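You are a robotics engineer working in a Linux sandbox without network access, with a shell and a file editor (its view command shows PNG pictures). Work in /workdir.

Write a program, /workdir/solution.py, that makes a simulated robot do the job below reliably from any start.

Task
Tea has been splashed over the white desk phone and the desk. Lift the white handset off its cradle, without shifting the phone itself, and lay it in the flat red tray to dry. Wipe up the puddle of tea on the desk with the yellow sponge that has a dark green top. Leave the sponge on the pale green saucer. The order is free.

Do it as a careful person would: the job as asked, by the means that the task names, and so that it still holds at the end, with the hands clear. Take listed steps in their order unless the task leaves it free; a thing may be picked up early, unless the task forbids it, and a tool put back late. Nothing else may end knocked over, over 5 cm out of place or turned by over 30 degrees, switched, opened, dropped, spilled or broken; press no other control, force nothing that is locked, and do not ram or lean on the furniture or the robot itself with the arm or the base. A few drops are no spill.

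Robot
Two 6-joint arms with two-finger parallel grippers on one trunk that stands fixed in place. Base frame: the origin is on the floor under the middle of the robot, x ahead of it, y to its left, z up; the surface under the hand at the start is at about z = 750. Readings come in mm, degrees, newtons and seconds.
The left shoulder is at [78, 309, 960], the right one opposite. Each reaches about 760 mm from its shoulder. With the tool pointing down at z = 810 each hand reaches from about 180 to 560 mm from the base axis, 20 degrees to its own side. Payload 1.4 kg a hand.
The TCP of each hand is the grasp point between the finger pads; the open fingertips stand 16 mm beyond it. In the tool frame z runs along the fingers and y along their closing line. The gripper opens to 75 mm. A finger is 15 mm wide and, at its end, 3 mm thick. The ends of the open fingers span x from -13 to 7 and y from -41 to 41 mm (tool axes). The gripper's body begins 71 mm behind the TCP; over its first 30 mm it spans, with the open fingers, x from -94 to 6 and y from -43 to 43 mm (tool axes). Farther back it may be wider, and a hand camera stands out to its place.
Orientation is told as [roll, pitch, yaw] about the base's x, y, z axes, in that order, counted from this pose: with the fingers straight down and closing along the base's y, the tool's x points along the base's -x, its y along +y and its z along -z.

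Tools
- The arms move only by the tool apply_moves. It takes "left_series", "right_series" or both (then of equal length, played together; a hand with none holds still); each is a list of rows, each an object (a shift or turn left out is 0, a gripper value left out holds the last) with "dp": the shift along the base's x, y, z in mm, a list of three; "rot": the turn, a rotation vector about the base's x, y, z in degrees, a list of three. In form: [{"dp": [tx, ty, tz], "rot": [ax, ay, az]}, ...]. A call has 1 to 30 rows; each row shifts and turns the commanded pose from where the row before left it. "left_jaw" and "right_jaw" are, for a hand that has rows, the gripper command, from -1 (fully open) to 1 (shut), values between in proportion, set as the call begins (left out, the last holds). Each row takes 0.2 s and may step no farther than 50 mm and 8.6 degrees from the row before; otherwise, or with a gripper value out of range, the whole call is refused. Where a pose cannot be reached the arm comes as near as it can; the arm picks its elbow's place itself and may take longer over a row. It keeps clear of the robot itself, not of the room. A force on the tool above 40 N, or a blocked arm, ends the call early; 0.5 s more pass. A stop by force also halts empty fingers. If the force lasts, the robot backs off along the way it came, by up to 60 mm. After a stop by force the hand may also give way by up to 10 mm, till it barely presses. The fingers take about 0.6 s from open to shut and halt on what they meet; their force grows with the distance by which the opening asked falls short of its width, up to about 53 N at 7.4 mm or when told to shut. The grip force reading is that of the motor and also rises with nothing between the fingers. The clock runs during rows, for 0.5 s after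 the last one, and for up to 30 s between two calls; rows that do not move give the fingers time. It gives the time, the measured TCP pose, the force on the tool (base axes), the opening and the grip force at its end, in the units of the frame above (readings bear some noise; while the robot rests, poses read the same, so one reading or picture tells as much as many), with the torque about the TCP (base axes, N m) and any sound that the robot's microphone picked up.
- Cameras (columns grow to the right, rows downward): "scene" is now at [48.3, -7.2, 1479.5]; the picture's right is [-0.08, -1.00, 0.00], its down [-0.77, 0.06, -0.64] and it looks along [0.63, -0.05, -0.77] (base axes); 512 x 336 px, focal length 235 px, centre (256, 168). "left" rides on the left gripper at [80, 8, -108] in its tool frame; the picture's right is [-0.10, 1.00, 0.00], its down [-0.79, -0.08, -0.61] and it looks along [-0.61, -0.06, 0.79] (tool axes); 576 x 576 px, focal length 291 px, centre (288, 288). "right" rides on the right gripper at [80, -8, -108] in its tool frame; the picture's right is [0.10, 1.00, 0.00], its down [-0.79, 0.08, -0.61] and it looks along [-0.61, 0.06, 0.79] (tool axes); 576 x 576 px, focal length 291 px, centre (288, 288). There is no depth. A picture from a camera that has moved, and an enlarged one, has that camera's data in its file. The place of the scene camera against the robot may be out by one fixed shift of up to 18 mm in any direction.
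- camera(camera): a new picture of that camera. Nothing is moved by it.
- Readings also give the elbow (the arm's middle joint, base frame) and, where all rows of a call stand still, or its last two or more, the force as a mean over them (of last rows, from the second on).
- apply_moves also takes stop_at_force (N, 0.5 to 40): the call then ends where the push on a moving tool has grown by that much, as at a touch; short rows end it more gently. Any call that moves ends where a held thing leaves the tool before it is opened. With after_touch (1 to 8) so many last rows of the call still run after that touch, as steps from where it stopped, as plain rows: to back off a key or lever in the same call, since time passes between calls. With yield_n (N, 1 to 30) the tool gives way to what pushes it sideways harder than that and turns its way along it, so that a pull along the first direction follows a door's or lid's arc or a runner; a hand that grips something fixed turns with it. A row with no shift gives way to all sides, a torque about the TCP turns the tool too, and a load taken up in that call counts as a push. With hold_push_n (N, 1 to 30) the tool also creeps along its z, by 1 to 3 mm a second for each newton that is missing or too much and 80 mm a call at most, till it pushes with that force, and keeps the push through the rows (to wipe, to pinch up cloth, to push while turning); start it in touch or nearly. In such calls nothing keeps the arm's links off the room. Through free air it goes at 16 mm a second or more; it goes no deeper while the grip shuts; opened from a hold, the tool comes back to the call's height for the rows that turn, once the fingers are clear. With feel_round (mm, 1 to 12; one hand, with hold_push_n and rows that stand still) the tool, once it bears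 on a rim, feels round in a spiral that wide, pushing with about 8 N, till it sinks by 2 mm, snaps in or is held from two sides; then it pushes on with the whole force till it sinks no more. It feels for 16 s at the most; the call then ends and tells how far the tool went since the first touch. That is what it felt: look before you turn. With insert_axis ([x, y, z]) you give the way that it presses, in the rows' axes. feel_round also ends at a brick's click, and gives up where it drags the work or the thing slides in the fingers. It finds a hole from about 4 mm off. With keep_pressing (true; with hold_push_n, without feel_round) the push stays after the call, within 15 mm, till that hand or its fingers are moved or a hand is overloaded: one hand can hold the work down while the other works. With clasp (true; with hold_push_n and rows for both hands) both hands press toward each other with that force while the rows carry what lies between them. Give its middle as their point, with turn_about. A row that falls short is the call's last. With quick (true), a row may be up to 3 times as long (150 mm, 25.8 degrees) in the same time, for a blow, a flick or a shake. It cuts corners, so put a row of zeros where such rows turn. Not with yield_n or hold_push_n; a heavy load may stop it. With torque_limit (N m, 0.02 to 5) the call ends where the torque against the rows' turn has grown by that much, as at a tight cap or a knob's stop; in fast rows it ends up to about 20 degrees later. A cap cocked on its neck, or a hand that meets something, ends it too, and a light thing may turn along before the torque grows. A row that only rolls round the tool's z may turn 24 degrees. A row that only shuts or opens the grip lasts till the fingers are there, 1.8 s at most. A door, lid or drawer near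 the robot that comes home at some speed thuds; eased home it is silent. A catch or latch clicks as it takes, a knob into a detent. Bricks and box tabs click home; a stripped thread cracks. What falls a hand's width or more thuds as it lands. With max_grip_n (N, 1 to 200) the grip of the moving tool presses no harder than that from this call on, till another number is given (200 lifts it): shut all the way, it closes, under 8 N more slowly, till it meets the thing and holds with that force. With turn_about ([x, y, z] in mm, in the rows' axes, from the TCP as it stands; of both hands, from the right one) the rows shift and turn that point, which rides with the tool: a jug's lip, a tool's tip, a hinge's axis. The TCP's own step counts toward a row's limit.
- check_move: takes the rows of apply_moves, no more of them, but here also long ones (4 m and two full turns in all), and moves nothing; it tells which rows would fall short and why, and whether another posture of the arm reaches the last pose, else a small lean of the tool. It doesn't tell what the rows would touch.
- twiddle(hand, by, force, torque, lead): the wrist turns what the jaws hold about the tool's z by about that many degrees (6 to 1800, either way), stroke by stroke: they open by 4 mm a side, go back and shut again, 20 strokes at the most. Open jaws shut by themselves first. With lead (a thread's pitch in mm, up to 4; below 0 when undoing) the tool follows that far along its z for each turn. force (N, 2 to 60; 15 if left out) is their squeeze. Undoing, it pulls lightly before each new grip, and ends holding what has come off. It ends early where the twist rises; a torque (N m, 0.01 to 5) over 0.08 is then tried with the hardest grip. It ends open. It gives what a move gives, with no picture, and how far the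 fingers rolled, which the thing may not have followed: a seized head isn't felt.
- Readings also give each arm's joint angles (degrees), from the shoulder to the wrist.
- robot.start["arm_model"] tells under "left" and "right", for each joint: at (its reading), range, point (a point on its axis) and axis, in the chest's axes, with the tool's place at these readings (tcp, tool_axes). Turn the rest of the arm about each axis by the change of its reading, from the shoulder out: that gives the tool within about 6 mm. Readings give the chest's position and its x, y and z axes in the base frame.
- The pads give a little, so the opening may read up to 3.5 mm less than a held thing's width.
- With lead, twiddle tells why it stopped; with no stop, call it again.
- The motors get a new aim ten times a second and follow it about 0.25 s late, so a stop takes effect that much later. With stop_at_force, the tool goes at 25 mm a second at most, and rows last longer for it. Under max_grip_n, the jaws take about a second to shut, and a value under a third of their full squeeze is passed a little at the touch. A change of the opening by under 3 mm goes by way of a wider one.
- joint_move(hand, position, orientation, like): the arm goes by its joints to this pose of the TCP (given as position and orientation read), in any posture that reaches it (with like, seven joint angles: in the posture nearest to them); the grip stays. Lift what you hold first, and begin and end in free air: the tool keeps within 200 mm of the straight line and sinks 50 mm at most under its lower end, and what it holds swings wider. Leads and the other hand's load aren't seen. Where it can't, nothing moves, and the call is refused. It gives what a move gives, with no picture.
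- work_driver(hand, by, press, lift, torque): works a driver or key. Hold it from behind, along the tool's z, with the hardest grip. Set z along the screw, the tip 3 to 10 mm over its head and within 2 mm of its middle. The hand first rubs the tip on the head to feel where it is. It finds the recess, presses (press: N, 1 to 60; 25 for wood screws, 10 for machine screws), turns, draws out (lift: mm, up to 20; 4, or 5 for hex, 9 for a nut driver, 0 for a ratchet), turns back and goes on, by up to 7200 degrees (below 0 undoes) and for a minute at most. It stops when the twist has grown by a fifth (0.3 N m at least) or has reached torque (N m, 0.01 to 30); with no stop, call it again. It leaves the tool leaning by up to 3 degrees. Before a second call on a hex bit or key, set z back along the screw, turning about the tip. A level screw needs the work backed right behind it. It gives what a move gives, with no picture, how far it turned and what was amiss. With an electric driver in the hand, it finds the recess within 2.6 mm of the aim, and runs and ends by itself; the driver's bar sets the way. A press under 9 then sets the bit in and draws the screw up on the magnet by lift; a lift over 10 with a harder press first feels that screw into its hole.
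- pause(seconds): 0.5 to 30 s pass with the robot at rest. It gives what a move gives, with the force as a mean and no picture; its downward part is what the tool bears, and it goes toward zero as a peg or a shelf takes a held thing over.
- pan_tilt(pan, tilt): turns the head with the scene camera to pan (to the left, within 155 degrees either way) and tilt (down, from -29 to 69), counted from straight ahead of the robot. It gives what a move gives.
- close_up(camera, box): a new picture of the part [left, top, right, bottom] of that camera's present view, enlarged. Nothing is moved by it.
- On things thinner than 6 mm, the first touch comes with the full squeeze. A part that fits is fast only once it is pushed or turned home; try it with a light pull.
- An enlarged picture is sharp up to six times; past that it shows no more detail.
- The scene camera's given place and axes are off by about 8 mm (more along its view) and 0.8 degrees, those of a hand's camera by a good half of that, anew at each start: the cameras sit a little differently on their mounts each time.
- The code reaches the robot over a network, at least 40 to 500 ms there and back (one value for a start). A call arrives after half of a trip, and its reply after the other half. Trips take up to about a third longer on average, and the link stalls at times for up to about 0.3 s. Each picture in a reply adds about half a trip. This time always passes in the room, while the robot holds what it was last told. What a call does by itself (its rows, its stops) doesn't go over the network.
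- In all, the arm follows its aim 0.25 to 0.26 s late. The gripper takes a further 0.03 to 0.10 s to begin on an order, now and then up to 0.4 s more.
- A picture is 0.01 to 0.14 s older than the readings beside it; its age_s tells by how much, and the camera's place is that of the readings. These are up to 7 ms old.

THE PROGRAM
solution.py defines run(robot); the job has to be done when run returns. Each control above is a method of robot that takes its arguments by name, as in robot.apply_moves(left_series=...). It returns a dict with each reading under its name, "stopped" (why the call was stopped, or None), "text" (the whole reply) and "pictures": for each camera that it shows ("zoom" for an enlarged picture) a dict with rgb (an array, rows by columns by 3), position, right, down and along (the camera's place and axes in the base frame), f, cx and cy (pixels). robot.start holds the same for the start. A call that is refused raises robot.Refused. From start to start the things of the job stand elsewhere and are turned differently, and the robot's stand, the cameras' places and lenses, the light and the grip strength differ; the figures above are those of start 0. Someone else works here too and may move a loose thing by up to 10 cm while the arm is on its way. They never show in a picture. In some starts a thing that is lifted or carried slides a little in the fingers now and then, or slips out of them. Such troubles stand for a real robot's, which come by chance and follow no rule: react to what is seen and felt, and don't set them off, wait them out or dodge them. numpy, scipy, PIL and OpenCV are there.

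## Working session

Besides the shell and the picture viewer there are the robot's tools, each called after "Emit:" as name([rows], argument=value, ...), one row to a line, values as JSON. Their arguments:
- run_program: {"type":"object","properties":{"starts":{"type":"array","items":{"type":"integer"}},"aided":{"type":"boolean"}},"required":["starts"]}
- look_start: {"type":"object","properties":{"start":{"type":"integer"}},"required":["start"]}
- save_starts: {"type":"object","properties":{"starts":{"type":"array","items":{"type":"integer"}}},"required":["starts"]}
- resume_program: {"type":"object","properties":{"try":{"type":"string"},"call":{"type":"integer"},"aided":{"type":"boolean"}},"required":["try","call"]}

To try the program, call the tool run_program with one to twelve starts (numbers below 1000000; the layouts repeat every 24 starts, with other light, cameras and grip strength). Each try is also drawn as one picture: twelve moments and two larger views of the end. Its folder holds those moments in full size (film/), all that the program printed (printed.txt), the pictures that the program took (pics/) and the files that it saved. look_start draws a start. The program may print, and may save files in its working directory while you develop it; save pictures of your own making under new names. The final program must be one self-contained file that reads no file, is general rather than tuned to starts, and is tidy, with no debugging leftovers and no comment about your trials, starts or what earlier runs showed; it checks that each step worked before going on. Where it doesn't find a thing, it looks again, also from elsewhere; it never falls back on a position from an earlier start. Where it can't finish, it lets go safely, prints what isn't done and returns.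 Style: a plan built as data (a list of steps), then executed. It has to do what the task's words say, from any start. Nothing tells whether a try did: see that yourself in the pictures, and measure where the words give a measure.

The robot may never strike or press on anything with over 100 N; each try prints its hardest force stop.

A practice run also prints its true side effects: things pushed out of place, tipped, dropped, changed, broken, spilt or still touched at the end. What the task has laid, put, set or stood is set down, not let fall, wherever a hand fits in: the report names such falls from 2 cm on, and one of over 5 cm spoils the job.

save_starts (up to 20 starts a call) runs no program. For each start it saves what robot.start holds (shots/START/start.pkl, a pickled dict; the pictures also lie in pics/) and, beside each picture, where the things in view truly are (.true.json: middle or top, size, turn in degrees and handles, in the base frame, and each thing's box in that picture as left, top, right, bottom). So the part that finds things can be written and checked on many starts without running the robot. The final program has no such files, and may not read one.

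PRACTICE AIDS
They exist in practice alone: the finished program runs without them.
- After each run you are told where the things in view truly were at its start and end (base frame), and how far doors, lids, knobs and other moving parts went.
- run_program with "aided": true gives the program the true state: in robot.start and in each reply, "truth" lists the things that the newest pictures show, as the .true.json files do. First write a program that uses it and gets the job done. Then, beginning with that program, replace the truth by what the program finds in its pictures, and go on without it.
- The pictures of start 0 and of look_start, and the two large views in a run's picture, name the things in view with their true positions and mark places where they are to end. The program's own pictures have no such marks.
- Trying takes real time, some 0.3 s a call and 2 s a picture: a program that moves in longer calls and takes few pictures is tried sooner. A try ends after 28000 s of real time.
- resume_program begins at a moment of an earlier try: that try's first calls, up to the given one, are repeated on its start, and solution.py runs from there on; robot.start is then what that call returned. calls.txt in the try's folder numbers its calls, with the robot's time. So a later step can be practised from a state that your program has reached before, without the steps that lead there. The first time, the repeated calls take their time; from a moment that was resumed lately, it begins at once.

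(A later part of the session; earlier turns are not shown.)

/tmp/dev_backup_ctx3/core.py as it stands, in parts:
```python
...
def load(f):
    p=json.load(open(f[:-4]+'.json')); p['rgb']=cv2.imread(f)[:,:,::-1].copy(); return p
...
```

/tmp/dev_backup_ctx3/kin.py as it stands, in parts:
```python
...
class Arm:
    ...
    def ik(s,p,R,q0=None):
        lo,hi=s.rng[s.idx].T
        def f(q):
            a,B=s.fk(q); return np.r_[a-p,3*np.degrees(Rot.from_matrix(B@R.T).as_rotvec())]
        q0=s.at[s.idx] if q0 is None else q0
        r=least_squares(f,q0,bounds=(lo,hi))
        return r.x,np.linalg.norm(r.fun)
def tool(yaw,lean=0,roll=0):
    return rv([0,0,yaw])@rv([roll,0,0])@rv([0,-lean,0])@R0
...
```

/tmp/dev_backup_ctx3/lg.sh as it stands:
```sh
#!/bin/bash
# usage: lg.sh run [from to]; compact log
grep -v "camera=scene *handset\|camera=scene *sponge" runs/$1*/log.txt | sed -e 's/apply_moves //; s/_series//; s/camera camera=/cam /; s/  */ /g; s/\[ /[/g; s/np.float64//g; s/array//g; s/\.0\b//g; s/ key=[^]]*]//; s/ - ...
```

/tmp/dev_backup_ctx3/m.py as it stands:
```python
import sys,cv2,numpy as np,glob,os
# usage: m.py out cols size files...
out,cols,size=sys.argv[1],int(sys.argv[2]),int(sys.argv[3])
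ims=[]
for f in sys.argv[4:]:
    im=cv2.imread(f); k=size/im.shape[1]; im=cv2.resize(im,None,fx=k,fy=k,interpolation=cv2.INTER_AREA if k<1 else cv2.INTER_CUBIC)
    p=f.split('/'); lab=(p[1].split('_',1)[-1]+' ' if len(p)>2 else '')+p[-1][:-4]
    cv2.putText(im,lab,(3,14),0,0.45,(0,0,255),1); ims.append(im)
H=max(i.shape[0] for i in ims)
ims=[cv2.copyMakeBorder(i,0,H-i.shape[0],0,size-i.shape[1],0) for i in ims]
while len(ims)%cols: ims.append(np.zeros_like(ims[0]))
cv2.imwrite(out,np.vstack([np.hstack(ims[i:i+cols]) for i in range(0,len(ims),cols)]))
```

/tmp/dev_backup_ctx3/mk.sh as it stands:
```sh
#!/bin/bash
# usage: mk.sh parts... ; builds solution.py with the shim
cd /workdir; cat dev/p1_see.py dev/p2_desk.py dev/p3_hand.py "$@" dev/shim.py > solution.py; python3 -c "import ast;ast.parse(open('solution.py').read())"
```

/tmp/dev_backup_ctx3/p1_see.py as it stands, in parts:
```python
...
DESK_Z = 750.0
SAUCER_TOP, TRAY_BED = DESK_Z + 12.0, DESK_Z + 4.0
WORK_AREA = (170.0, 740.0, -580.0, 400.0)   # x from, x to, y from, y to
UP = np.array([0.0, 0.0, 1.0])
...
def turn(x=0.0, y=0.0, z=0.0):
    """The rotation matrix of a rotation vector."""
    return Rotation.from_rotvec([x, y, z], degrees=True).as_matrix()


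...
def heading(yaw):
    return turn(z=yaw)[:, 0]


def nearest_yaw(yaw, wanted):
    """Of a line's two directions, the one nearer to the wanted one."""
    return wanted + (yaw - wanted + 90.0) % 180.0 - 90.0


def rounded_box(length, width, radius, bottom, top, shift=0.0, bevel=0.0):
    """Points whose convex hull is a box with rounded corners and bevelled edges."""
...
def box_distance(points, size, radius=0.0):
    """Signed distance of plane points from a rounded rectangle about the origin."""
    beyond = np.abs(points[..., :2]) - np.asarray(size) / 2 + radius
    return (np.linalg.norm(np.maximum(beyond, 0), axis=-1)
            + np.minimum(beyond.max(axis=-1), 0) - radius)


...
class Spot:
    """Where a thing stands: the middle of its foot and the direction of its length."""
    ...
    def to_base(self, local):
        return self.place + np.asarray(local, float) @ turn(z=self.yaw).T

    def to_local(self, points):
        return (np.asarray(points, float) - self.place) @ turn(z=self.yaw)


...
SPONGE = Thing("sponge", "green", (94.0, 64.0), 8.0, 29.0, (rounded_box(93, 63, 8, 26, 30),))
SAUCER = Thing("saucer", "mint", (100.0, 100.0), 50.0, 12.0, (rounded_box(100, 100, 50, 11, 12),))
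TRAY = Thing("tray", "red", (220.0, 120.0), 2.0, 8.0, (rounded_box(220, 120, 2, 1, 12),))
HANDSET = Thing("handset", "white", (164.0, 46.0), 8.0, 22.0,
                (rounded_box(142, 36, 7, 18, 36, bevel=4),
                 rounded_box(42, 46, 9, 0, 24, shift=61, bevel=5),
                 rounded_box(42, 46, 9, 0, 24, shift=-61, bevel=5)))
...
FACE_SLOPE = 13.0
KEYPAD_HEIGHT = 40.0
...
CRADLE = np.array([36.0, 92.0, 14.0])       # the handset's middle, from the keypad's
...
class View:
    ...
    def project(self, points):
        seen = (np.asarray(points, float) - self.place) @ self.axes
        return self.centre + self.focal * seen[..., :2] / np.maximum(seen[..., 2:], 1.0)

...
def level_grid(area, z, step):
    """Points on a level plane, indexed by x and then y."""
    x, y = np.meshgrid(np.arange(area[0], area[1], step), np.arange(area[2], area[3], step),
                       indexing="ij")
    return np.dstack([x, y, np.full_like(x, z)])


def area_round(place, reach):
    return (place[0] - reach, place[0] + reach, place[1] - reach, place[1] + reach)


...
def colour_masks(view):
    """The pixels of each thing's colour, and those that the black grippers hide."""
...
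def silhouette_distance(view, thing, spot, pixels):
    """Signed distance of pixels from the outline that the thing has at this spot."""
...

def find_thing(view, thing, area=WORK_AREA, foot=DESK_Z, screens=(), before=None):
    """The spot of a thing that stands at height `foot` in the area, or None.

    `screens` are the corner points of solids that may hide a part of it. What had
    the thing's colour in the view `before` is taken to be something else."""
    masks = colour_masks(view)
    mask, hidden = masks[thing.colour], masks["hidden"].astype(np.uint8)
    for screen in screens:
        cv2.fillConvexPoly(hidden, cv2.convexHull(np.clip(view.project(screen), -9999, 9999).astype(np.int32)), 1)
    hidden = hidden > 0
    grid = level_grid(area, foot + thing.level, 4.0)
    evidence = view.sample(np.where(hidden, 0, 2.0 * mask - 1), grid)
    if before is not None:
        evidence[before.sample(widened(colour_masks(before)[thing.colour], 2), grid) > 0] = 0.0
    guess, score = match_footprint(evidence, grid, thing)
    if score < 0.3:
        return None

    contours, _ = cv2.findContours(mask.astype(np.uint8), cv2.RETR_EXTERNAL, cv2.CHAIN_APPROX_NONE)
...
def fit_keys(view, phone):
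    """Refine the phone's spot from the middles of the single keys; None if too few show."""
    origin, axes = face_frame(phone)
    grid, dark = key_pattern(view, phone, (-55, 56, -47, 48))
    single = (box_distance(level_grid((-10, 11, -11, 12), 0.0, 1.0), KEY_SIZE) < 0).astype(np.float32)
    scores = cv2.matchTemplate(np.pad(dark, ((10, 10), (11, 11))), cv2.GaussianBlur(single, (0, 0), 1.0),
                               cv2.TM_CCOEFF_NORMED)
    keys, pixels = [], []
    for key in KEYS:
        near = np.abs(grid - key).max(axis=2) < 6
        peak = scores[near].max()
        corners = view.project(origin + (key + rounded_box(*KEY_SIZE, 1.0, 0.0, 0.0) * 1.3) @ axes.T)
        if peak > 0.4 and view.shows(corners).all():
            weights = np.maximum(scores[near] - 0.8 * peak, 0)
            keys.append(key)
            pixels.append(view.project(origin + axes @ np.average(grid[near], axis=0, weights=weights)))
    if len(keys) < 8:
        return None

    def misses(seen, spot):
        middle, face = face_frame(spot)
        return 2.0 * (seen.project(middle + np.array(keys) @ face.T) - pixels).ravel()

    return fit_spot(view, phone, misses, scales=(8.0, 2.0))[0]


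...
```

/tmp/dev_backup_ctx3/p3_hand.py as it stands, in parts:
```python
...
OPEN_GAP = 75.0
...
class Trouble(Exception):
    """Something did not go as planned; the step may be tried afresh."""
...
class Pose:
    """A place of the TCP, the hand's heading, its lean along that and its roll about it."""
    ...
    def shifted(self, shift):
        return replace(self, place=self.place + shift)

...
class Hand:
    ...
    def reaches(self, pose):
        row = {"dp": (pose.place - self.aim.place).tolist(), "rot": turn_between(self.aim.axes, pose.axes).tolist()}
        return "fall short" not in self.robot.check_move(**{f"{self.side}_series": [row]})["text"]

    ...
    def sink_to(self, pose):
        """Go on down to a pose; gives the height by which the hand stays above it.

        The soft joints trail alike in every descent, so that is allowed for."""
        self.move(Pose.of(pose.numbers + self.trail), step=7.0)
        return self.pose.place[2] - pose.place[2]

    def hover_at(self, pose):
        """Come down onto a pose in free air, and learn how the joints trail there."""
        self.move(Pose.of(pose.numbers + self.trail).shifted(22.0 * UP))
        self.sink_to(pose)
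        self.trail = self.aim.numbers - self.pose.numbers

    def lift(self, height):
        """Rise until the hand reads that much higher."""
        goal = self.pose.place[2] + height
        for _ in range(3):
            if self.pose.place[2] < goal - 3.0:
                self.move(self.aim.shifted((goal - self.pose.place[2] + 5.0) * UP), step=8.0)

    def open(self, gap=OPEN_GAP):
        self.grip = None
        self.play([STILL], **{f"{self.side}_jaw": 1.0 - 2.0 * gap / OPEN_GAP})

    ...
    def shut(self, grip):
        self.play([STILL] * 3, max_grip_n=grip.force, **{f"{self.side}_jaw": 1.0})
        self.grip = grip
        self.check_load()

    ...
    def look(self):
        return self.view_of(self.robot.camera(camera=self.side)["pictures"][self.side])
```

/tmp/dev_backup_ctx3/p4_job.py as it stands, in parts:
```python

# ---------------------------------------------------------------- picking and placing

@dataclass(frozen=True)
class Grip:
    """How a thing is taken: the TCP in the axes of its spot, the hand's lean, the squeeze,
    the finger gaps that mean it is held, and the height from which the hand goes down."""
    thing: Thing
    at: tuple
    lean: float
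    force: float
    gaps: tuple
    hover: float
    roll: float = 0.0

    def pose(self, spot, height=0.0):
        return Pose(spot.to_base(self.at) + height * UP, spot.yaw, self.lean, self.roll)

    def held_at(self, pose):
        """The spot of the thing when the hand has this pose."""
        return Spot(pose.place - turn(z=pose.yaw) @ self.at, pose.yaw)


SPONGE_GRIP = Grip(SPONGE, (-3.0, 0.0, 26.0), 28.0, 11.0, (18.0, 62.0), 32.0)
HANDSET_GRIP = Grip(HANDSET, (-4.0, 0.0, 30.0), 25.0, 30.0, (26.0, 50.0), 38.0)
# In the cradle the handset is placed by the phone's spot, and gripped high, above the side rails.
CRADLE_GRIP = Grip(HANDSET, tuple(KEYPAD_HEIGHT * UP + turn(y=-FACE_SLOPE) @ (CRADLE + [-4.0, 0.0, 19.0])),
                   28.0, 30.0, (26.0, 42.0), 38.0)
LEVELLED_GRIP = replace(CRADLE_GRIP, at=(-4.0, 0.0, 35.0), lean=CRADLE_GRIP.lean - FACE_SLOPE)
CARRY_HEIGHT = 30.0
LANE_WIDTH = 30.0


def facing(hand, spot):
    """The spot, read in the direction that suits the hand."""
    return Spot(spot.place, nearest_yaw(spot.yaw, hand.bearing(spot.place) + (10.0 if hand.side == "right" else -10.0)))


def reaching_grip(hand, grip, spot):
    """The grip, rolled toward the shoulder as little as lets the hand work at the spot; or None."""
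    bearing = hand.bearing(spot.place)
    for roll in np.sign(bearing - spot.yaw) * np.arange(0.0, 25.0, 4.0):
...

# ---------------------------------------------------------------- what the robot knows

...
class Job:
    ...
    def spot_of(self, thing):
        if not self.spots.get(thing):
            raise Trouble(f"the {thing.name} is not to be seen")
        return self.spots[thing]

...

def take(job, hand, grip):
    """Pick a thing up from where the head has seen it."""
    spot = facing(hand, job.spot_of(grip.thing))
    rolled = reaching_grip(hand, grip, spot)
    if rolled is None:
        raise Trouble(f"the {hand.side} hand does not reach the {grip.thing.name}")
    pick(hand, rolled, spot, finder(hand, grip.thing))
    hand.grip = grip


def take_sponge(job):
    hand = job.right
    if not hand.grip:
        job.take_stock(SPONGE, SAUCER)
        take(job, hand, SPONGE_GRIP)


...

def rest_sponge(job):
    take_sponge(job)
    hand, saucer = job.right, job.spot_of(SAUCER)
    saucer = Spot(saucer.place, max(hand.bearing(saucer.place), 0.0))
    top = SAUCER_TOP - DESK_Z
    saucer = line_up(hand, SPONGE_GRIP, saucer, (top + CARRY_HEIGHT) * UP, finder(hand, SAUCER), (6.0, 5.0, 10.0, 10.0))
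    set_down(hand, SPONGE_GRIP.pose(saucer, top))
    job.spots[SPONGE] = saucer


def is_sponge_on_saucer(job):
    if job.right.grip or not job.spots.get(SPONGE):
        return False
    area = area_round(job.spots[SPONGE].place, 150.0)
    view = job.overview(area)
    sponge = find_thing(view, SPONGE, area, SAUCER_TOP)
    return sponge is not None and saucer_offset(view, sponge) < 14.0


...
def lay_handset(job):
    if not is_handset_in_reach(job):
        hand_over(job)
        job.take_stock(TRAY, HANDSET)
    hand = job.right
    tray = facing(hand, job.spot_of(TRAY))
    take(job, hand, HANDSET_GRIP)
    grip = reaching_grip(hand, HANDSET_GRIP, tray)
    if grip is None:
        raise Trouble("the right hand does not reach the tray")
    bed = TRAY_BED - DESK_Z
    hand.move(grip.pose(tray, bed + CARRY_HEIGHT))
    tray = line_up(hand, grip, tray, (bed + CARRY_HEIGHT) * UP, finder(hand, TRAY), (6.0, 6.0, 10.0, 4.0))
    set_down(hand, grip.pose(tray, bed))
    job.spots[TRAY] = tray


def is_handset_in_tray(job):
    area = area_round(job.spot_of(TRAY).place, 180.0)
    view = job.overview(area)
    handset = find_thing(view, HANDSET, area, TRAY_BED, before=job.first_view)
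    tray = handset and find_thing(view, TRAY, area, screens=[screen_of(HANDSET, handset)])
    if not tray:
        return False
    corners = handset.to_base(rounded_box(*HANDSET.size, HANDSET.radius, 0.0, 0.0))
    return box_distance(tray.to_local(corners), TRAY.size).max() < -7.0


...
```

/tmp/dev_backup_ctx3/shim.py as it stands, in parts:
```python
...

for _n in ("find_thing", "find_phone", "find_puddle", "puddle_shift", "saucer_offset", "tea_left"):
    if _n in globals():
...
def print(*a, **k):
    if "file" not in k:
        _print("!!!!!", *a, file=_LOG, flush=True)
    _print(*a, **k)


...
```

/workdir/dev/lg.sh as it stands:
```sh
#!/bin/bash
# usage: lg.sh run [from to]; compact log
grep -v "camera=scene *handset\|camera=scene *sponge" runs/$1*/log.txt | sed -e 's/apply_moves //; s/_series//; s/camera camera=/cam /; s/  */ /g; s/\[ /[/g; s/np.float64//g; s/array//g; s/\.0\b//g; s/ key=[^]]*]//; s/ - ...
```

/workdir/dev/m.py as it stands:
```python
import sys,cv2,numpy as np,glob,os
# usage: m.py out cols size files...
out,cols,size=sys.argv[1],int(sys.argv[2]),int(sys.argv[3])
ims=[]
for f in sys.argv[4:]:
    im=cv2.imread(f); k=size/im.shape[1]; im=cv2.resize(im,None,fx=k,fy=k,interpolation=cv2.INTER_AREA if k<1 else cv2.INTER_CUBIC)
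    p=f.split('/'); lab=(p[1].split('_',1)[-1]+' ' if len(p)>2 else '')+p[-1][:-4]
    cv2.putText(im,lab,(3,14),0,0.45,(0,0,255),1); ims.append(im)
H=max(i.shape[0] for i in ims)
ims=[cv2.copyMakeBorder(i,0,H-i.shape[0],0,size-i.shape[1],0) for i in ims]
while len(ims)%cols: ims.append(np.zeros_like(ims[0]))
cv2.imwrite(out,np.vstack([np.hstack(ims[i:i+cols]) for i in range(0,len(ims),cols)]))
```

View /workdir/dev/a.png

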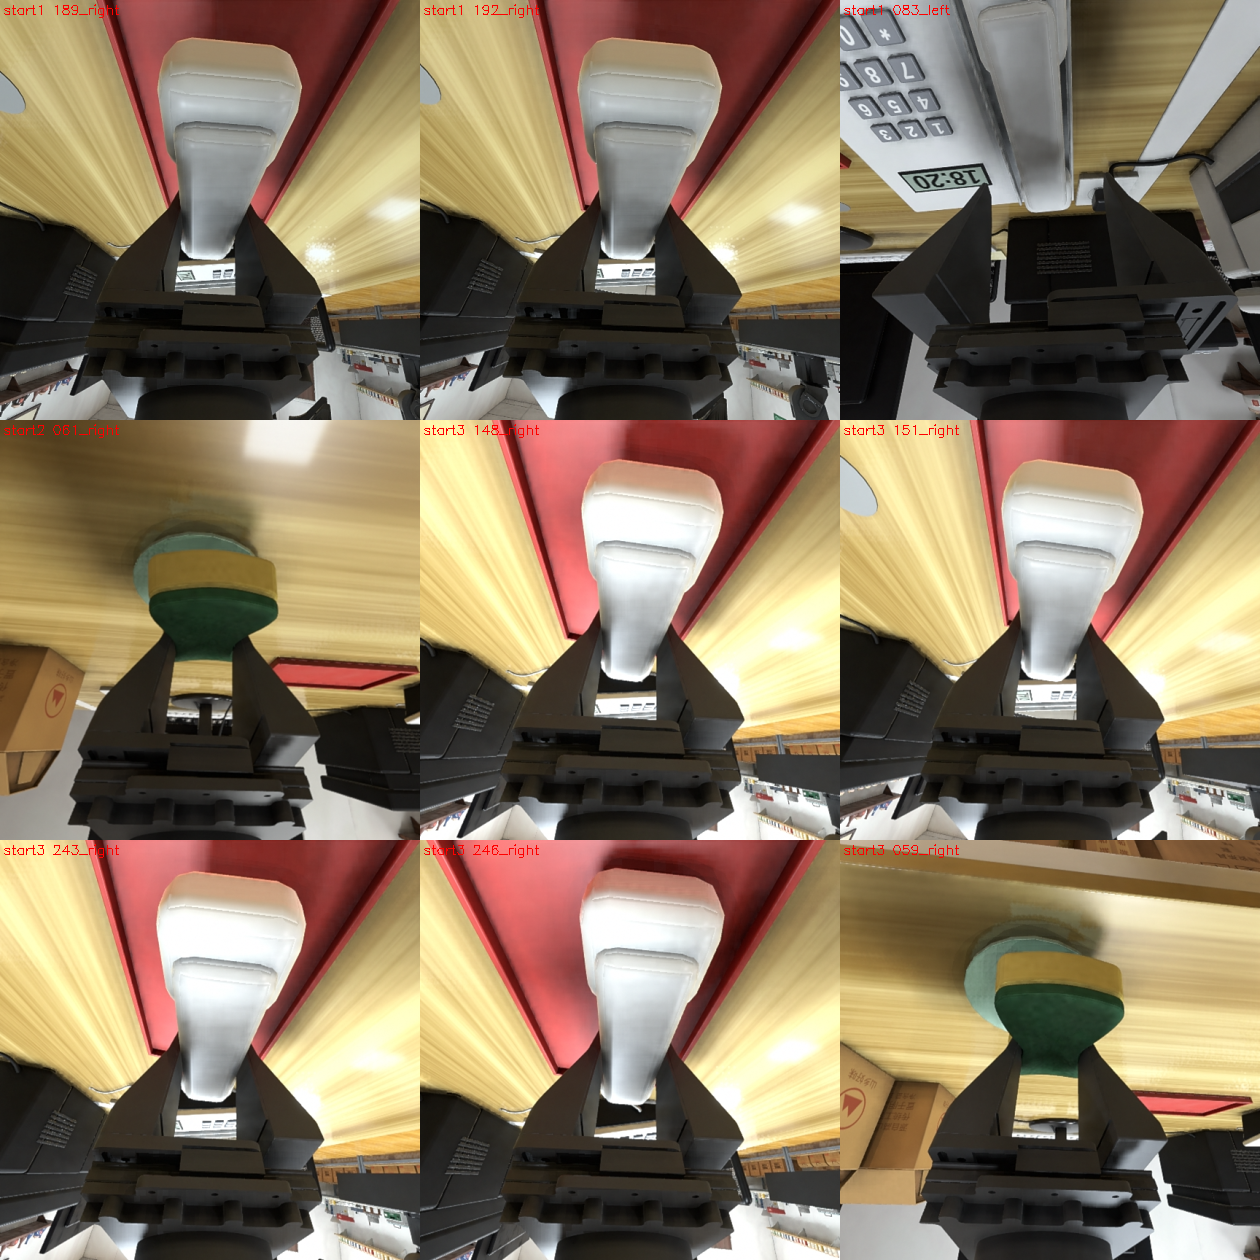

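```bash
cd /workdir; T=1 W=260 bash dev/lg.sh 012_start3 | grep -v check_move | grep -A14 "^209 " | cut -c1-230; echo; T=1 W=260 bash dev/lg.sh 012_start4 | grep -v check_move | sed -n 10,64p | sed -E 's/handset=[^y]*y[-0-9]* t[0-9]* //; s/ saucer=.*//' | cut -c1-150
```

```text
 puddle_shift [8 8 0]
===== result True
===== wipe up the tea
8 right=20r [-138.7 -440.3 195 ] [228 -418.5 1008.9] [-20.5 0 -0.1] F[-2.7, 2.6, -3.4] gap75 f0.2
10 close_up camera=scene box=[176, 145, 291, 250] sponge=[299, -159, 766] top782
 tea_left 1493 pts [386.9 38.9 750 ]
12 close_up camera=scene box=[96, 98, 456, 280] sponge=[299, -159, 766] top782
 find_phone (([536.9, 122.7, 750 ]), (4))
 find_thing sponge (([296.7, -162 , 750 ]), (37.7))
 find_thing saucer (([358.3, -313 , 750 ]), (5.9))
 find_thing tray (([593.5, -121.8, 750 ]), (90.6))
 find_thing handset None
14 right=13r [29.8 236 -122 ] [261 -183.4 889 ] [37.5 28.3 -0.3] F[3.4, 0.6, 2.9] gap75 f0.1
15 right=4r [0 0 -22] [260.1 -183.2 868.4] [37.7 28.4 -0.3] F[0.5, -1.1, 2.4] gap75 f0
16 cam right sponge=[299, -159, 766] top782
 find_thing sponge (([298.6, -163.7, 747 ]), (36.6))
17 right=2r [36.1 17.7 -41.4] [292.1 -166.5 823.8] [36.8 27.1 0.1] F[-4.7, -2.4, 0.5] gap75 f0
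18 right=4r [0 0 -22] [297.3 -164.5 804.5] [36.7 27.8 0 ] F[0.5, 0.7, 2.7] gap75 f0.1
19 cam right sponge=[299, -159, 766] top782
 find_thing sponge (([297.9, -163.2, 747.1]), (35.9))
20 right=5r [-1.8 -0.5 -31.4] [294.7 -164.9 773.8] [36.4 27.9 0 ] F[0.7, -0.5, 2.2] gap75 f0.1
21 right=3r [0 0 0] max_grip_n=11 right_jaw=1 [296 -164.3 772.9] [36.2 28.5 0 ] F[-0.3, -1.2, 2.4] gap39.8 f6.6
22 right=4r [0 0 31] [289.9 -167.9 799.2] [35.8 27.4 0.3] F[-1, 0.8, -3.7] gap36.8 f6.8
23 right=12r [128.9 178 11.9] [421.9 10.5 817.1] [45.7 28 0.4] F[0.8, 1.3, 0.4] gap34.1 f7.7
24 right=4r [0 0 -22] [423.8 12 798.7] [45.8 28.3 0.3] F[1.5, 0.5, 2.5] gap33.2 f7.7
25 right=4r [0.6 1 -25.7] [425.3 13.7 777.1] [46 28.3 0 ] F[-6.3, -6.4, 4.5] gap33.3 f8.3
26 right=10r [-65.3 -67.7 0 ] [372.4 -40.8 776.3] [46.2 31.5 -0.6] F[3.6, 3.7, -1.4] gap33.3 f7.9
27 right=3r [14.2 14.6 39.9] [368.7 -42.3 800.2] [46.4 26.6 0 ] F[0.3, -0.8, -2.8] gap33.2 f7.7
28 right=5r [31.4 75.9 3.1] [403.6 34.8 812 ] [46.5 27.8 0.1] F[-4.6, -5.6, 1.8] gap33.2 f8.4
29 right=4r [0 0 -22] [405.2 37.7 794.2] [46.5 27.9 0.1] F[0.4, -0.7, 1.3] gap33.2 f7.6
30 right=4r [-0.5 -1.8 -21.2] [404.8 37.5 777.9] [46.2 28.5 0.1] F[-3.9, -3.6, 5.2] gap33.3 f8
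31 right=10r [-66.7 -69.1 0 ] [349.5 -20.3 776.2] [46 31.8 -0.1] F[4.1, 3.9, -0.5] gap33.3 f8.2
32 right=3r [12.8 15.5 40 ] [345.1 -22 799.3] [46.1 26.7 0.1] F[0.4, -1, -2.7] gap33.2 f6.6
33 right=6r [50.4 93.2 3 ] [399.1 72.6 812.1] [46 28 0.1] F[-4.3, -6.4, 0.5] gap33.2 f7.4
34 right=4r [0 0 -22] [400.1 74.8 794.9] [46 28 0.1] F[-2.2, -2, 2.7] gap33.2 f7.2
35 right=4r [1.2 0.7 -21.9] [401.6 76.9 778.8] [46 28.4 0.1] F[-0.7, -0.8, 5.2] gap33.2 f8.4
36 right=13r [-84.7 -87.8 0 ] [330.7 1.6 776.3] [46.2 32.1 0.1] F[4.2, 3.6, 1.1] gap33.3 f7.7
37 right=3r [14.3 15.7 41 ] [327 -2.1 800.1] [46.1 26.7 -0.2] F[1, 0.2, -3] gap33.2 f7.8
38 right=6r [53 97.2 2 ] [382.4 97.3 810.9] [46 27.9 0.1] F[-5.5, -7.6, 0.5] gap33.2 f7.9
39 right=4r [0 0 -22] [383.4 99.9 793.1] [46.1 28 0.2] F[0.2, 0.4, 1.6] gap33.2 f7.3
40 right=3r [0.5 0.8 -20.1] [384.8 102.3 778.5] [45.9 28.3 -0.3] F[-4.3, -5.3, 4.4] gap33.3 f8.3
41 right=13r [-87.5 -90.7 0 ] [310.6 24.7 776.9] [45.6 31.8 -0.1] F[2.9, 2.9, 0.2] gap33.3 f8.4
42 right=3r [13.9 15.8 40.7] [308.6 20.8 799.5] [45.6 26.6 -0.8] F[-0.4, -0.5, -2.2] gap33.2 f7.8
43 right=12r [53.7 -216.6 4.1] [363.1 -192.4 807.4] [20.2 27.4 -0.1] F[3.5, 2.8, -1.9] gap33.2 f7.3
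45 close_up camera=scene box=[176, 145, 291, 250] sponge=[367, -189, 796] top817
 tea_left []
===== result True
===== leave the sponge on the saucer
46 right=7r [-8.7 -122.2 22.2] [355.6 -314 830.2] [-0.3 27.4 -0.5] F[3.8, 1, -0.5] gap33.2 f7.3
47 right=4r [0 0 -22] [356.3 -314.3 813.3] [-0.3 27.9 -0.6] F[-0.8, 1.8, 2.9] gap33.2 f7.9
48 cam right sponge=[360, -316, 802] top823
 find_thing saucer (([358.2, -312.4, 748 ]), (4.6))
49 right=5r [-1.1 1.9 -31.3] [358.7 -313.7 786.1] [-0.1 28.7 -0.4] F[-1.3, 0.2, 7.2] gap33.3 f8
50 right=1r [0 0 0] right_jaw=-0.8213333333333332 [358.7 -313.6 784.6] [-0.2 28.5 -0.4] F[-0.2, 0.6, 2.9] gap68.3 f0.1
51 right=6r [0 0 45] [352.2 -312.7 820.3] [-0.1 27.3 -0.3] F[0.4, 0.4, -2.7] gap68.3 f0
```

```bash
cd /workdir; python3 - <<'E'
import json,glob
for s in range(24):
    t=json.load(open(glob.glob(f'shots/{s}/pics/*scene.true.json')[0]))
    t=t if isinstance(t,list) else t.get('things',t)
    d={x['name']:x for x in t}
    o=[]
    for n in ('sponge','saucer','void card tray'):
        if n in d: o.append(f"{n[:6]} {d[n].get('centre') or d[n].get('middle')} {d[n].get('yaw')}")
    print(s,' | '.join(o))
E
```

```text
0 sponge [474.0, -108.0, 766.0] None | saucer [477.0, -310.0, 756.0] 61.0 | void c [600.0, -120.0, 756.0] -90.0
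1 sponge [466.0, -146.0, 766.0] None | saucer [409.0, -453.0, 756.0] -31.0 | void c [600.0, -170.0, 756.0] -90.0
2 sponge [388.0, -154.0, 766.0] None | saucer [393.0, -300.0, 756.0] 56.0 | void c [600.0, -70.0, 756.0] -90.0
3 sponge [341.0, -88.0, 766.0] None | saucer [324.0, -397.0, 756.0] -134.0 | void c [600.0, -120.0, 756.0] -90.0
4 sponge [299.0, -159.0, 766.0] None | saucer [361.0, -312.0, 756.0] -47.0 | void c [600.0, -120.0, 756.0] -90.0
5 sponge [290.0, -131.0, 766.0] None | saucer [456.0, -403.0, 756.0] -20.0 | void c [550.0, -170.0, 756.0] -90.0
6 sponge [353.0, -44.0, 766.0] None | saucer [388.0, -260.0, 756.0] 126.0 | void c [600.0, -70.0, 756.0] -90.0
7 sponge [438.0, -157.0, 766.0] None | saucer [399.0, -330.0, 756.0] 68.0 | void c [600.0, -120.0, 756.0] -90.0
8 sponge [337.0, -210.0, 766.0] None | saucer [424.0, -391.0, 756.0] -37.0 | void c [600.0, -170.0, 756.0] -90.0
9 sponge [298.0, -61.0, 766.0] None | saucer [308.0, -361.0, 756.0] 62.0 | void c [600.0, -120.0, 756.0] -90.0
10 sponge [396.0, -100.0, 766.0] None | saucer [454.0, -325.0, 756.0] -49.0 | void c [600.0, -120.0, 756.0] -90.0
11 sponge [409.0, -141.0, 766.0] None | saucer [523.0, -354.0, 756.0] -153.0 | void c [600.0, -120.0, 756.0] -90.0
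12 sponge [245.0, -89.0, 766.0] None | saucer [359.0, -281.0, 756.0] -59.0 | void c [550.0, -70.0, 756.0] -90.0
13 sponge [337.0, -109.0, 766.0] None | saucer [434.0, -297.0, 756.0] 70.0 | void c [600.0, -70.0, 756.0] -90.0
14 sponge [333.0, -91.0, 766.0] None | saucer [368.0, -361.0, 756.0] 180.0 | void c [600.0, -120.0, 756.0] -90.0
15 sponge [451.0, -135.0, 766.0] None | saucer [522.0, -385.0, 756.0] 23.0 | void c [600.0, -170.0, 756.0] -90.0
16 sponge [341.0, -163.0, 766.0] None | saucer [529.0, -276.0, 756.0] 36.0 | void c [600.0, -70.0, 756.0] -90.0
17 sponge [332.0, -201.0, 766.0] None | saucer [334.0, -418.0, 756.0] -80.0 | void c [550.0, -170.0, 756.0] -90.0
18 sponge [350.0, -154.0, 766.0] None | saucer [432.0, -419.0, 756.0] -83.0 | void c [600.0, -120.0, 756.0] -90.0
19 sponge [443.0, -94.0, 766.0] None | saucer [339.0, -264.0, 756.0] -140.0 | void c [600.0, -120.0, 756.0] -90.0
20 sponge [457.0, -110.0, 766.0] None | saucer [378.0, -273.0, 756.0] 149.0 | void c [600.0, -120.0, 756.0] -90.0
21 sponge [376.0, -109.0, 766.0] None | saucer [355.0, -248.0, 756.0] 169.0 | void c [550.0, -70.0, 756.0] -90.0
22 sponge [419.0, -72.0, 766.0] None | saucer [323.0, -320.0, 756.0] 72.0 | void c [600.0, -70.0, 756.0] -90.0
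23 sponge [369.0, -222.0, 766.0] None | saucer [509.0, -374.0, 756.0] -50.0 | void c [600.0, -170.0, 756.0] -90.0
```

```bash
cd /workdir; T=1 W=330 bash dev/lg.sh 012_start3 | grep -v check_move | awk '/^20[6-9] |^21[0-9] /{p=1} /^220 /{p=0} p' | sed -E 's/ sponge=.*//' | cut -c1-180; python3 dev/m.py dev/a.png 3 420 runs/012_start3/pics/{243,246}_right.png; grep -n "camera" runs/012_start3/calls.txt | sed -n 38,46p
```

```text
206 right=3r [0 0 18.9] [371.7 4.7 803.2] [3.7 23 -1.3] F[-0.1, 1.8, -4.1] gap35.8 f27.1
211 right=15r [221.3 -116.5 -2.3] [594.6 -108.8 807.5] [90.5 24.4 -11.1] F[-14, -3.4, -1] gap35.8 f27.2
212 right=1r [0 -2.8 15.6] [595.1 -110.8 819.7] [90.6 24 -11.1] F[2.2, 0.6, -1.9] gap35.8 f26.3
213 right=4r [0 0 -22] [596.5 -110.3 805.8] [90.6 24.1 -11.5] F[3.4, 0.4, 0] gap35.8 f26.6
214 cam right handset=[593, -118, 797] y2 t5
 find_thing tray (([614.4, -85.5, 756.8]), (88.6))
215 right=3r [17.8 20.8 37 ] [618.4 -89.8 848.8] [88.7 25.8 -13.5] F[-4.1, -2.1, -0.7] gap35.8 f26.5
216 right=4r [0 0 -22] [605.9 -94.6 797.1] [89.1 24.1 -9.1] F[10.7, 4, -2.9] gap35.6 f26.6
217 cam right handset=[587, -109, 777] y0 t3
 find_thing tray (([638.4, -47 , 750 ]), (88.1))
218 right=4r [32.3 43.7 38.9] [594.5 -95.7 791.8] [89 23.5 -6.4] F[-1.2, -1.3, -1] gap35.6 f25.9 STOP stopped in row 2 (right hand): the force on the tool passed its limit at 40 N 
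219 right=4r [0 0 0] [588.2 -97.6 779.8] [89.1 22.7 -4.5] F[13, 3.1, -1.3] gap35.6 f26.1 TEXT stops so far: 1, the hardest at 40 N
!!!!! Trouble in trying to lay the handset in the tray: the right hand was stopped: stopped in row 2 (right hand): the force on the tool passed its limit at 40 N (the readings are 
214:214 294.9 s camera
217:217 298.3 s camera
233:233 323.8 s camera
235:235 324.5 s camera
241:241 332.1 s camera
244:244 335.3 s camera
247:247 338.3 s camera
259:259 352.9 s camera
262:262 356.1 s camera
```

```bash
cd /workdir; cat dev/kin.py | head -60; grep -h check_move runs/012_start2/log.txt | tail -8 | cut -c1-420; grep -A12 "lay the handset" runs/012_start2/log.txt | head -0; T=1 W=330 bash dev/lg.sh 012_start2 | grep -v check_move | tail -32 | sed -E 's/ sponge=.*//' | cut -c1-160
```

```text
import numpy as np,pickle
from scipy.spatial.transform import Rotation as Rot
from scipy.optimize import least_squares
R0=np.diag([-1.,1,-1])
def rv(v): return Rot.from_rotvec(np.radians(v)).as_matrix()
class Arm:
    def __init__(s,start,side):
        m=start['arm_model'][side]; s.at=np.array(m['at']); s.rng=np.array(m['range']); s.pt=np.array(m['point']); s.ax=np.array(m['axis'])
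        s.tcp=np.array(m['tcp']); s.R=np.array(m['tool_axes']).T; s.chest=np.array(start['chest position'])
        s.idx=[0,1,3,4,5,6]
    def fk(s,q):
        p=s.tcp.copy();R=s.R.copy()
        for k in range(5,-1,-1):
            j=s.idx[k]; M=rv(s.ax[j]/np.linalg.norm(s.ax[j])*(q[k]-s.at[j])); p=s.pt[j]+M@(p-s.pt[j]); R=M@R
        return p+s.chest,R
    def ik(s,p,R,q0=None):
        lo,hi=s.rng[s.idx].T
        def f(q):
            a,B=s.fk(q); return np.r_[a-p,3*np.degrees(Rot.from_matrix(B@R.T).as_rotvec())]
        q0=s.at[s.idx] if q0 is None else q0
        r=least_squares(f,q0,bounds=(lo,hi))
        return r.x,np.linalg.norm(r.fun)
def tool(yaw,lean=0,roll=0):
    return rv([0,0,yaw])@rv([roll,0,0])@rv([0,-lean,0])@R0
if __name__=='__main__':
    np.set_printoptions(precision=0,suppress=True)
    s=pickle.load(open('shots/0/start.pkl','rb'))
    L,Rr=Arm(s,'left'),Arm(s,'right')
    print('left at handset')
    for y in (175,275):
        for lean in (0,13,25,35,45):
            for z in (811,880):
                q,e=L.ik(np.array([569,y,z]),tool(3,lean)); print(y,lean,z,q,round(e))
    print('left at tray')
    for y in (-170,-70):
        for lean in (35,45,60):
            q,e=L.ik(np.array([585,y+30,780]),tool(-78,lean)); print(y,lean,q,round(e))
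    print('right at tray')
    for y in (-170,-70):
        for yaw in (90,80,-90):
          for lean in (0,15,30,45):
            out=[]
            for roll in (0,10,20):
                q,e=Rr.ik(np.array([595,y,778]),tool(yaw,lean,-roll*np.sign(yaw)*-1)); out.append((q,round(e)))
            print(y,yaw,lean,*out)
199 check_move right_series=1r [ 154.6  406.7 -170. ] TEXT every row is in reach
204 check_move right_series=1r [ 154.6  406.7 -170. ] TEXT every row is in reach
205 check_move right_series=1r [ 154.6  406.7 -170. ] TEXT every row is in reach
216 check_move right_series=1r [226.7 -29.4  16.9] TEXT right hand would fall short: row 1 (row 1: the arm can't take that pose from this posture; short by 48.0 mm and 18.0 degrees; no clear posture reaches the last pose from here; it does with the tool turned by [0.0, -27.0, -13.0] degrees about the base axes)
217 check_move right_series=1r [226.7 -29.4  16.9] TEXT right hand would fall short: row 1 (row 1: the arm can't take that pose from this posture; short by 37.0 mm and 14.0 degrees; no clear posture reaches the last pose from here; it does with the tool turned by [1.0, -27.0, -13.0] degrees about the base axes)
218 check_move right_series=1r [226.7 -29.4  16.9] TEXT right hand would fall short: row 1 (row 1: the arm can't take that pose from this posture; short by 24.0 mm and 9.0 degrees; no clear posture reaches the last pose from here; it does with the tool turned by [1.0, -14.0, -6.0] degrees about the base axes)
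219 check_move right_series=1r [226.7 -29.4  16.9] TEXT right hand would fall short: row 1 (row 1: the arm can't take that pose from this posture; short by 11.0 mm and 4.0 degrees; no clear posture reaches the last pose from here; it does with the tool turned by [1.0, -14.0, -6.0] degrees about the base axes)
220 check_move right_series=1r [226.7 -29.4  16.9] TEXT every row is in reach
 find_thing handset (([379.6, -20.7, 750 ]), (6.4))
206 right=12r [110.9 370.4 -120.5] [343 -49.6 887.9] [6.2 24.4 -0.3] F[-2.9, -4.6, -1.3] gap75 f0.1
207 right=4r [0 0 -22] [345.2 -46.4 869.6] [6.1 24.9 0.1] F[-0.3, 0.3, 2.9] gap75 f0
208 cam right handset=[384, -33, 768] y-85 t0
 find_thing handset (([394.7, -23.6, 746.1]), (4.8))
209 right=2r [45.5 22.5 -33.5] [387 -24.2 834.8] [5.1 24.9 -0.1] F[-5.9, -5.3, 0.7] gap75 f0
210 right=4r [0 0 -22] [389.7 -21.3 814.7] [5 25.2 0.1] F[0.4, 0.2, 2] gap75 f0.1
211 cam right handset=[384, -33, 768] y-85 t0
 find_thing handset (([391.4, -22.4, 749.1]), (4.9))
212 right=6r [-2.2 -1.5 -35.6] [387.6 -22.5 779.2] [5 25.1 0.1] F[0, 0.1, 2.3] gap75 f0
213 right=3r [0 0 0] max_grip_n=30 right_jaw=1 [388.2 -23.6 778.1] [4.8 25 0.1] F[-1, 0.2, 2.2] gap35.7 f26
214 right=4r [0 0 31] [381.9 -30.2 793.3] [5 23.1 -1.3] F[-0.2, 0.9, -4.3] gap35.7 f26.8
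215 right=2r [0 0 15.8] [382 -30.3 809.1] [5 23.1 -1.3] F[-1.1, 0.1, -3.2] gap35.7 f26.5
221 right=15r [215.8 -34.3 -9.1] [599.2 -61.7 807.7] [89.8 24.9 -15.5] F[-11.1, -3.9, -0.7] gap35.7 f26.3
222 right=2r [-3.4 -5.9 19.2] [593.5 -66.4 810.6] [90.3 23.7 -14.3] F[9, 4.2, -3.9] gap35.7 f26.3
223 right=4r [0 0 -22] [594.3 -66.9 800 ] [90.2 24 -15 ] F[4.6, 2.1, 0.4] gap35.7 f26.2
224 cam right handset=[592, -81, 787] y0 t9
 find_thing tray (([604.6, -57.5, 758.7]), (90))
225 right=3r [10.3 5.4 44.7] [606.9 -61.7 849 ] [90 25 -16.9] F[-13.3, -4.5, -2.7] gap35.7 f26.6
226 right=4r [0 0 -22] [606.7 -62.2 827.9] [90 25 -16.6] F[0.8, 0, -0.8] gap35.7 f26.9
227 cam right handset=[604, -76, 814] y0 t11
 find_thing tray (([607.2, -62.8, 758.1]), (90.5))
228 right=6r [0.5 -4.6 -39.8] [607.1 -65.7 792.6] [90.2 24.9 -16.4] F[-0.6, 0.5, -0.5] gap35.7 f26.2
229 right=1r [0 0 0] right_jaw=-0.8853333333333333 [608.9 -65.3 794.6] [90.4 25 -16.8] F[-4.1, -1.8, 1.1] gap70.7 f0.1
230 right=6r [0 0 45] [607.5 -66.1 826 ] [90.4 24.8 -16.1] F[-1.9, 0.4, -2] gap70.7 f0.1
231 right=2r [0 0 13.6] [608.9 -65.7 843 ] [90.4 25 -16.5] F[-0.6, -1, -1.5] gap70.7 f0.1
232 right=1r [0 0 0] right_jaw=-1 [608.8 -65.7 842.7] [90.4 25 -16.4] F[7.7, 3.7, 1] gap74.9 f0
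233 right=23r [-377.4 -352 157.3] [231.9 -416.4 1005.6] [-20 0.4 0.1] F[-1.3, 1.7, -3.6] gap74.9 f0
235 close_up camera=scene box=[208, 92, 316, 182] handset=[607, -79, 772] y0 t0
 find_thing handset (([609.5, -68.7, 754 ]), (88.7))
 find_thing tray (([599.3, -57 , 750 ]), (90.2))
===== result True
```

```bash
cd /workdir/dev; cat > k5.py <<'E'
from kin import *
import os; os.chdir('/workdir')
np.set_printoptions(precision=0,suppress=True,linewidth=200)
s=pickle.load(open('shots/0/start.pkl','rb'))
R=Arm(s,'right'); print(R.rng[R.idx].tolist())
for (x,y) in ((600,-70),(600,-120),(600,-170),(592,-78)):
  for yaw,lean in ((90,25),(90,35),(84,30)):
    o=[]
    for roll in (0,8,12,16,20,24):
        r=[]
        for z in (790,830):
            q,e=R.ik(np.array([x,y,z]),tool(yaw,lean,-roll),np.array([20,60,60,40,90,0.]))
            r.append(f"{q[2]:.0f}" if e<1 else '--')
        o.append(f"r{roll}:"+'/'.join(r))
    print(x,y,yaw,lean,*o, q)
E
python3 k5.py
```

```text
[[-148.0, 173.0], [-88.0, 118.0], [2.0, 175.0], [-88.0, 88.0], [2.0, 178.0], [-118.0, 118.0]]
600 -70 90 25 r0:--/-- r8:14/-- r12:42/34 r16:53/49 r20:62/59 r24:70/67 [ 23.  53.  67.  29.  76. -68.]
600 -70 90 35 r0:--/-- r8:39/32 r12:52/47 r16:61/57 r20:68/66 r24:75/73 [ 20.  51.  73.  22.  65. -70.]
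600 -70 84 30 r0:--/-- r8:40/32 r12:52/47 r16:61/57 r20:68/65 r24:74/72 [ 22.  51.  72.  22.  74. -63.]
600 -120 90 25 r0:--/-- r8:39/31 r12:52/47 r16:62/58 r20:70/67 r24:77/74 [ 18.  49.  74.  27.  73. -73.]
600 -120 90 35 r0:--/-- r8:47/42 r12:58/54 r16:66/63 r20:74/71 r24:80/78 [ 14.  48.  78.  22.  62. -75.]
600 -120 84 30 r0:--/-- r8:50/45 r12:60/56 r16:68/64 r20:75/72 r24:81/78 [ 17.  48.  78.  21.  71. -68.]
600 -170 90 25 r0:--/-- r8:47/41 r12:58/54 r16:67/64 r20:75/72 r24:81/79 [ 12.  47.  79.  26.  70. -78.]
600 -170 90 35 r0:--/-- r8:51/46 r12:61/57 r16:69/66 r20:76/74 r24:83/80 [  8.  47.  80.  24.  59. -81.]
600 -170 84 30 r0:19/-- r8:55/50 r12:64/60 r16:72/69 r20:79/76 r24:85/82 [ 11.  45.  82.  21.  68. -73.]
592 -78 90 25 r0:--/-- r8:36/25 r12:50/44 r16:60/56 r20:68/64 r24:75/72 [ 22.  50.  72.  26.  76. -69.]
592 -78 90 35 r0:--/-- r8:47/42 r12:58/54 r16:66/63 r20:73/70 r24:79/77 [ 19.  49.  77.  20.  64. -71.]
592 -78 84 30 r0:--/-- r8:48/43 r12:58/54 r16:66/63 r20:73/70 r24:79/76 [ 22.  49.  76.  20.  74. -64.]
```

```bash
cd /workdir; python3 - <<'E'
import re
p='dev/p1_see.py'; s=open(p).read()
old=s[s.index('def find_thing(view'):s.index('    grid = level_grid(area, foot + thing.level, 4.0)')]
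new='''def mask_of(view, thing, screens):
    """The pixels of a thing's colour, and those that are hidden.

    `screens` are the corner points of solids that may hide a part of it."""
    masks = colour_masks(view)
    hidden = masks["hidden"].astype(np.uint8)
    for screen in screens:
        corners = np.clip(view.project(screen), -9999, 9999).astype(np.int32)
        cv2.fillConvexPoly(hidden, cv2.convexHull(corners), 1)
    return masks[thing.colour], hidden > 0


def has_moved(view, thing, spot, screens):
    """Whether what shows of a thing, however little, speaks against its being at this spot."""
    mask, hidden = mask_of(view, thing, screens)
    rows, columns = np.nonzero(~hidden[::4, ::4])
    distance = silhouette_distance(view, thing, spot, 4.0 * np.c_[columns, rows])
    strays = mask[4 * rows, 4 * columns] & (distance > 45) & (distance < 220)
    gaps = ~mask[4 * rows, 4 * columns] & (distance < -45)
    return strays.sum() + gaps.sum() > 100


def find_thing(view, thing, area=WORK_AREA, foot=DESK_Z, screens=(), before=None):
    """The spot of a thing that stands at height `foot` in the area, or None.

    What had the thing's colour in the view `before` is taken to be something else."""
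    mask, hidden = mask_of(view, thing, screens)
'''
s=s.replace(old,new)
s=s.replace("    if len(keys) < 8:","    if len(keys) < 6:")
open(p,'w').write(s)

p='dev/p4_job.py'; s=open(p).read()
old=s[:s.index('# ---------------------------------------------------------------- what the robot knows')]
new='''

# ---------------------------------------------------------------- picking and placing

@dataclass(frozen=True)
class Grip:
    """How a thing is taken: the TCP in the axes of its spot, the hand's lean, the squeeze,
    the finger gaps that mean it is held, and the height from which the hand goes down."""
    thing: Thing
    at: tuple
    lean: float
    force: float
    gaps: tuple
    hover: float
    roll: float = 0.0

    def pose(self, spot, height=0.0):
        height += 28.0 * abs(np.sin(np.radians(self.roll)))
        return Pose(spot.to_base(self.at) + height * UP, spot.yaw, self.lean, self.roll)

    def held_at(self, pose):
        """The spot of the thing when the hand has this pose."""
        return Spot(pose.place - turn(z=pose.yaw) @ self.at, pose.yaw)


SPONGE_GRIP = Grip(SPONGE, (-3.0, 0.0, 26.0), 28.0, 11.0, (18.0, 62.0), 32.0)
HANDSET_GRIP = Grip(HANDSET, (-4.0, 0.0, 30.0), 25.0, 30.0, (26.0, 50.0), 38.0)
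# In the cradle the handset is placed by the phone's spot, and gripped high, above the side rails.
CRADLE_GRIP = Grip(HANDSET, tuple(KEYPAD_HEIGHT * UP + turn(y=-FACE_SLOPE) @ (CRADLE + [-4.0, 0.0, 19.0])),
                   28.0, 30.0, (26.0, 42.0), 38.0)
LEVELLED_GRIP = replace(CRADLE_GRIP, at=(-4.0, 0.0, 35.0), lean=CRADLE_GRIP.lean - FACE_SLOPE)
CARRY_HEIGHT = 30.0
LANE_WIDTH = 30.0
# How high each holder bears its load, and from where the load leaves it in view (in its axes).
BEDS = {SAUCER: SAUCER_TOP - DESK_Z, TRAY: TRAY_BED - DESK_Z}
LOOKOUTS = {SAUCER: (8.0, 58.0, CARRY_HEIGHT), TRAY: (-52.0, 0.0, CARRY_HEIGHT)}


def facing(hand, spot):
    """The spot, read in the direction that suits the hand."""
    inward = 10.0 if hand.side == "right" else -10.0
    return Spot(spot.place, nearest_yaw(spot.yaw, hand.bearing(spot.place) + inward))


def reaching_grip(hand, grip, spot):
    """The grip, rolled toward the shoulder as little as lets the hand work at the spot; or None."""
    bearing = hand.bearing(spot.place)
    for roll in np.sign(bearing - spot.yaw) * np.arange(abs(grip.roll), 29.0, 4.0):
        rolled = replace(grip, roll=roll)
        if hand.reaches(rolled.pose(spot, 50.0).shifted(20.0 * heading(bearing))):
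            return rolled
    return None


def screen_of(thing, spot):
    """The corners of a box that is sure to contain the thing."""
    top = max(solid[:, 2].max() for solid in thing.solids)
    return spot.to_base(rounded_box(thing.size[0] + 10.0, thing.size[1] + 10.0, 10.0, -3.0, top + 4.0))


def load_screens(hand):
    return [screen_of(hand.grip.thing, hand.grip.held_at(hand.pose))] if hand.grip else []


def clearance(spot, size, footprints):
    """The least distance from a footprint to the others, each a spot and a size."""
    points = spot.to_base(np.dstack(np.meshgrid(*[np.linspace(-side / 2, side / 2, 13) for side in size], 0.0)))
    return min((box_distance(other.to_local(points), extent).min() for other, extent in footprints), default=np.inf)


def finder(hand, thing):
    """A function that finds the thing in the hand's view near where it was, facing the same way."""
    def find(view, last):
        spot = find_thing(view, thing, area_round(last.place, 200.0), screens=load_screens(hand))
        return spot and Spot(spot.place, last.yaw if thing is SAUCER else nearest_yaw(spot.yaw, last.yaw))
    return find


def line_up(hand, grip, spot, offset, find, tolerance):
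    """Hover at an offset from a spot (in its axes), measuring it anew until the hand is within the
    tolerance (along, across, up, yaw). Gives the grip that reaches it and the spot as last measured."""
    def wanted():
        return grip.pose(Spot(spot.to_base(offset), spot.yaw))

    for _ in range(6):
        grip = reaching_grip(hand, grip, spot)
        if grip is None:
            raise Trouble(f"the {hand.side} hand does not reach what it was sent to")
        hand.hover_at(wanted())
        spot = find(hand.look(), spot)
        if spot is None:
            raise Trouble(f"the {hand.side} hand does not see what it was sent to")
        miss = np.abs(np.r_[(wanted().place - hand.pose.place) @ turn(z=spot.yaw), spot.yaw - hand.pose.yaw])
        if np.all(miss < tolerance):
            break
    if np.any(miss > 2.5 * np.array(tolerance)):
        raise Trouble(f"the {hand.side} hand does not come to rest in line")
    return grip, spot


def pick(hand, grip, spot, find):
    """Line up from afar and from near, go down round the thing, take hold and lift it."""
    afar = 90.0 * UP - 40.0 * heading(hand.bearing(spot.place) - spot.yaw)
    rolled, spot = line_up(hand, grip, spot, afar, find, (25.0, 25.0, 20.0, 10.0))
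    rolled, spot = line_up(hand, rolled, spot, grip.hover * UP, find, (5.0, 1.8, 6.0, 2.5))
    if hand.sink_to(rolled.pose(spot)) > 6.0:
        raise Trouble(f"the fingers met something above the {grip.thing.name}")
    hand.shut(grip)
    hand.lift(CARRY_HEIGHT - 4.0)
    return spot


def set_down(hand, pose):
    """Lower the load to about this pose until it is borne, let go of it and rise clear."""
    for depth in (4.0, 9.0, 14.0, 19.0):
        if hand.sink_to(pose.shifted(-depth * UP)) > 1.5:
            break
    hand.open(min(hand.gap + 35.0, OPEN_GAP))
    hand.lift(40.0)
    hand.open()


def place(hand, holder, spot):
    """Measure a holder from beside it, carry the load over it and, if it is still there, set that down."""
    grip = hand.grip
    for _ in range(3):
        grip, spot = line_up(hand, grip, spot, LOOKOUTS[holder], finder(hand, holder), (22.0, 22.0, 15.0, 10.0))
        hand.hover_at(grip.pose(spot, CARRY_HEIGHT - 4.0))
        if not has_moved(hand.look(), holder, spot, load_screens(hand)):
            set_down(hand, grip.pose(spot, BEDS[holder]))
            return spot
    raise Trouble(f"the {holder.name} is not where it was measured")


'''
s=s.replace(old,new)
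old=s[s.index('def take(job, hand, grip):'):s.index('def take_sponge')]
s=s.replace(old,'''def take(job, hand, grip):
    """Pick a thing up from where the head has seen it."""
    pick(hand, grip, facing(hand, job.spot_of(grip.thing)), finder(hand, grip.thing))


''')
old=s[s.index('def rest_sponge'):s.index('def is_sponge_on_saucer')]
s=s.replace(old,'''def rest_sponge(job):
    take_sponge(job)
    hand, saucer = job.right, job.spot_of(SAUCER)
    job.spots[SPONGE] = place(hand, SAUCER, Spot(saucer.place, max(hand.bearing(saucer.place), 0.0)))


''')
old=s[s.index('    grip = reaching_grip(hand, HANDSET_GRIP, tray)'):s.index('def is_handset_in_tray')]
s=s.replace(old,'''    job.spots[TRAY] = place(hand, TRAY, tray)


''')
open(p,'w').write(s)
p='dev/shim.py'; s=open(p).read()
s=s.replace('"saucer_offset", "tea_left")','"saucer_offset", "tea_left", "has_moved")')
open(p,'w').write(s)
E
bash dev/mk.sh dev/p4_job.py
```

```text
(no output)
```

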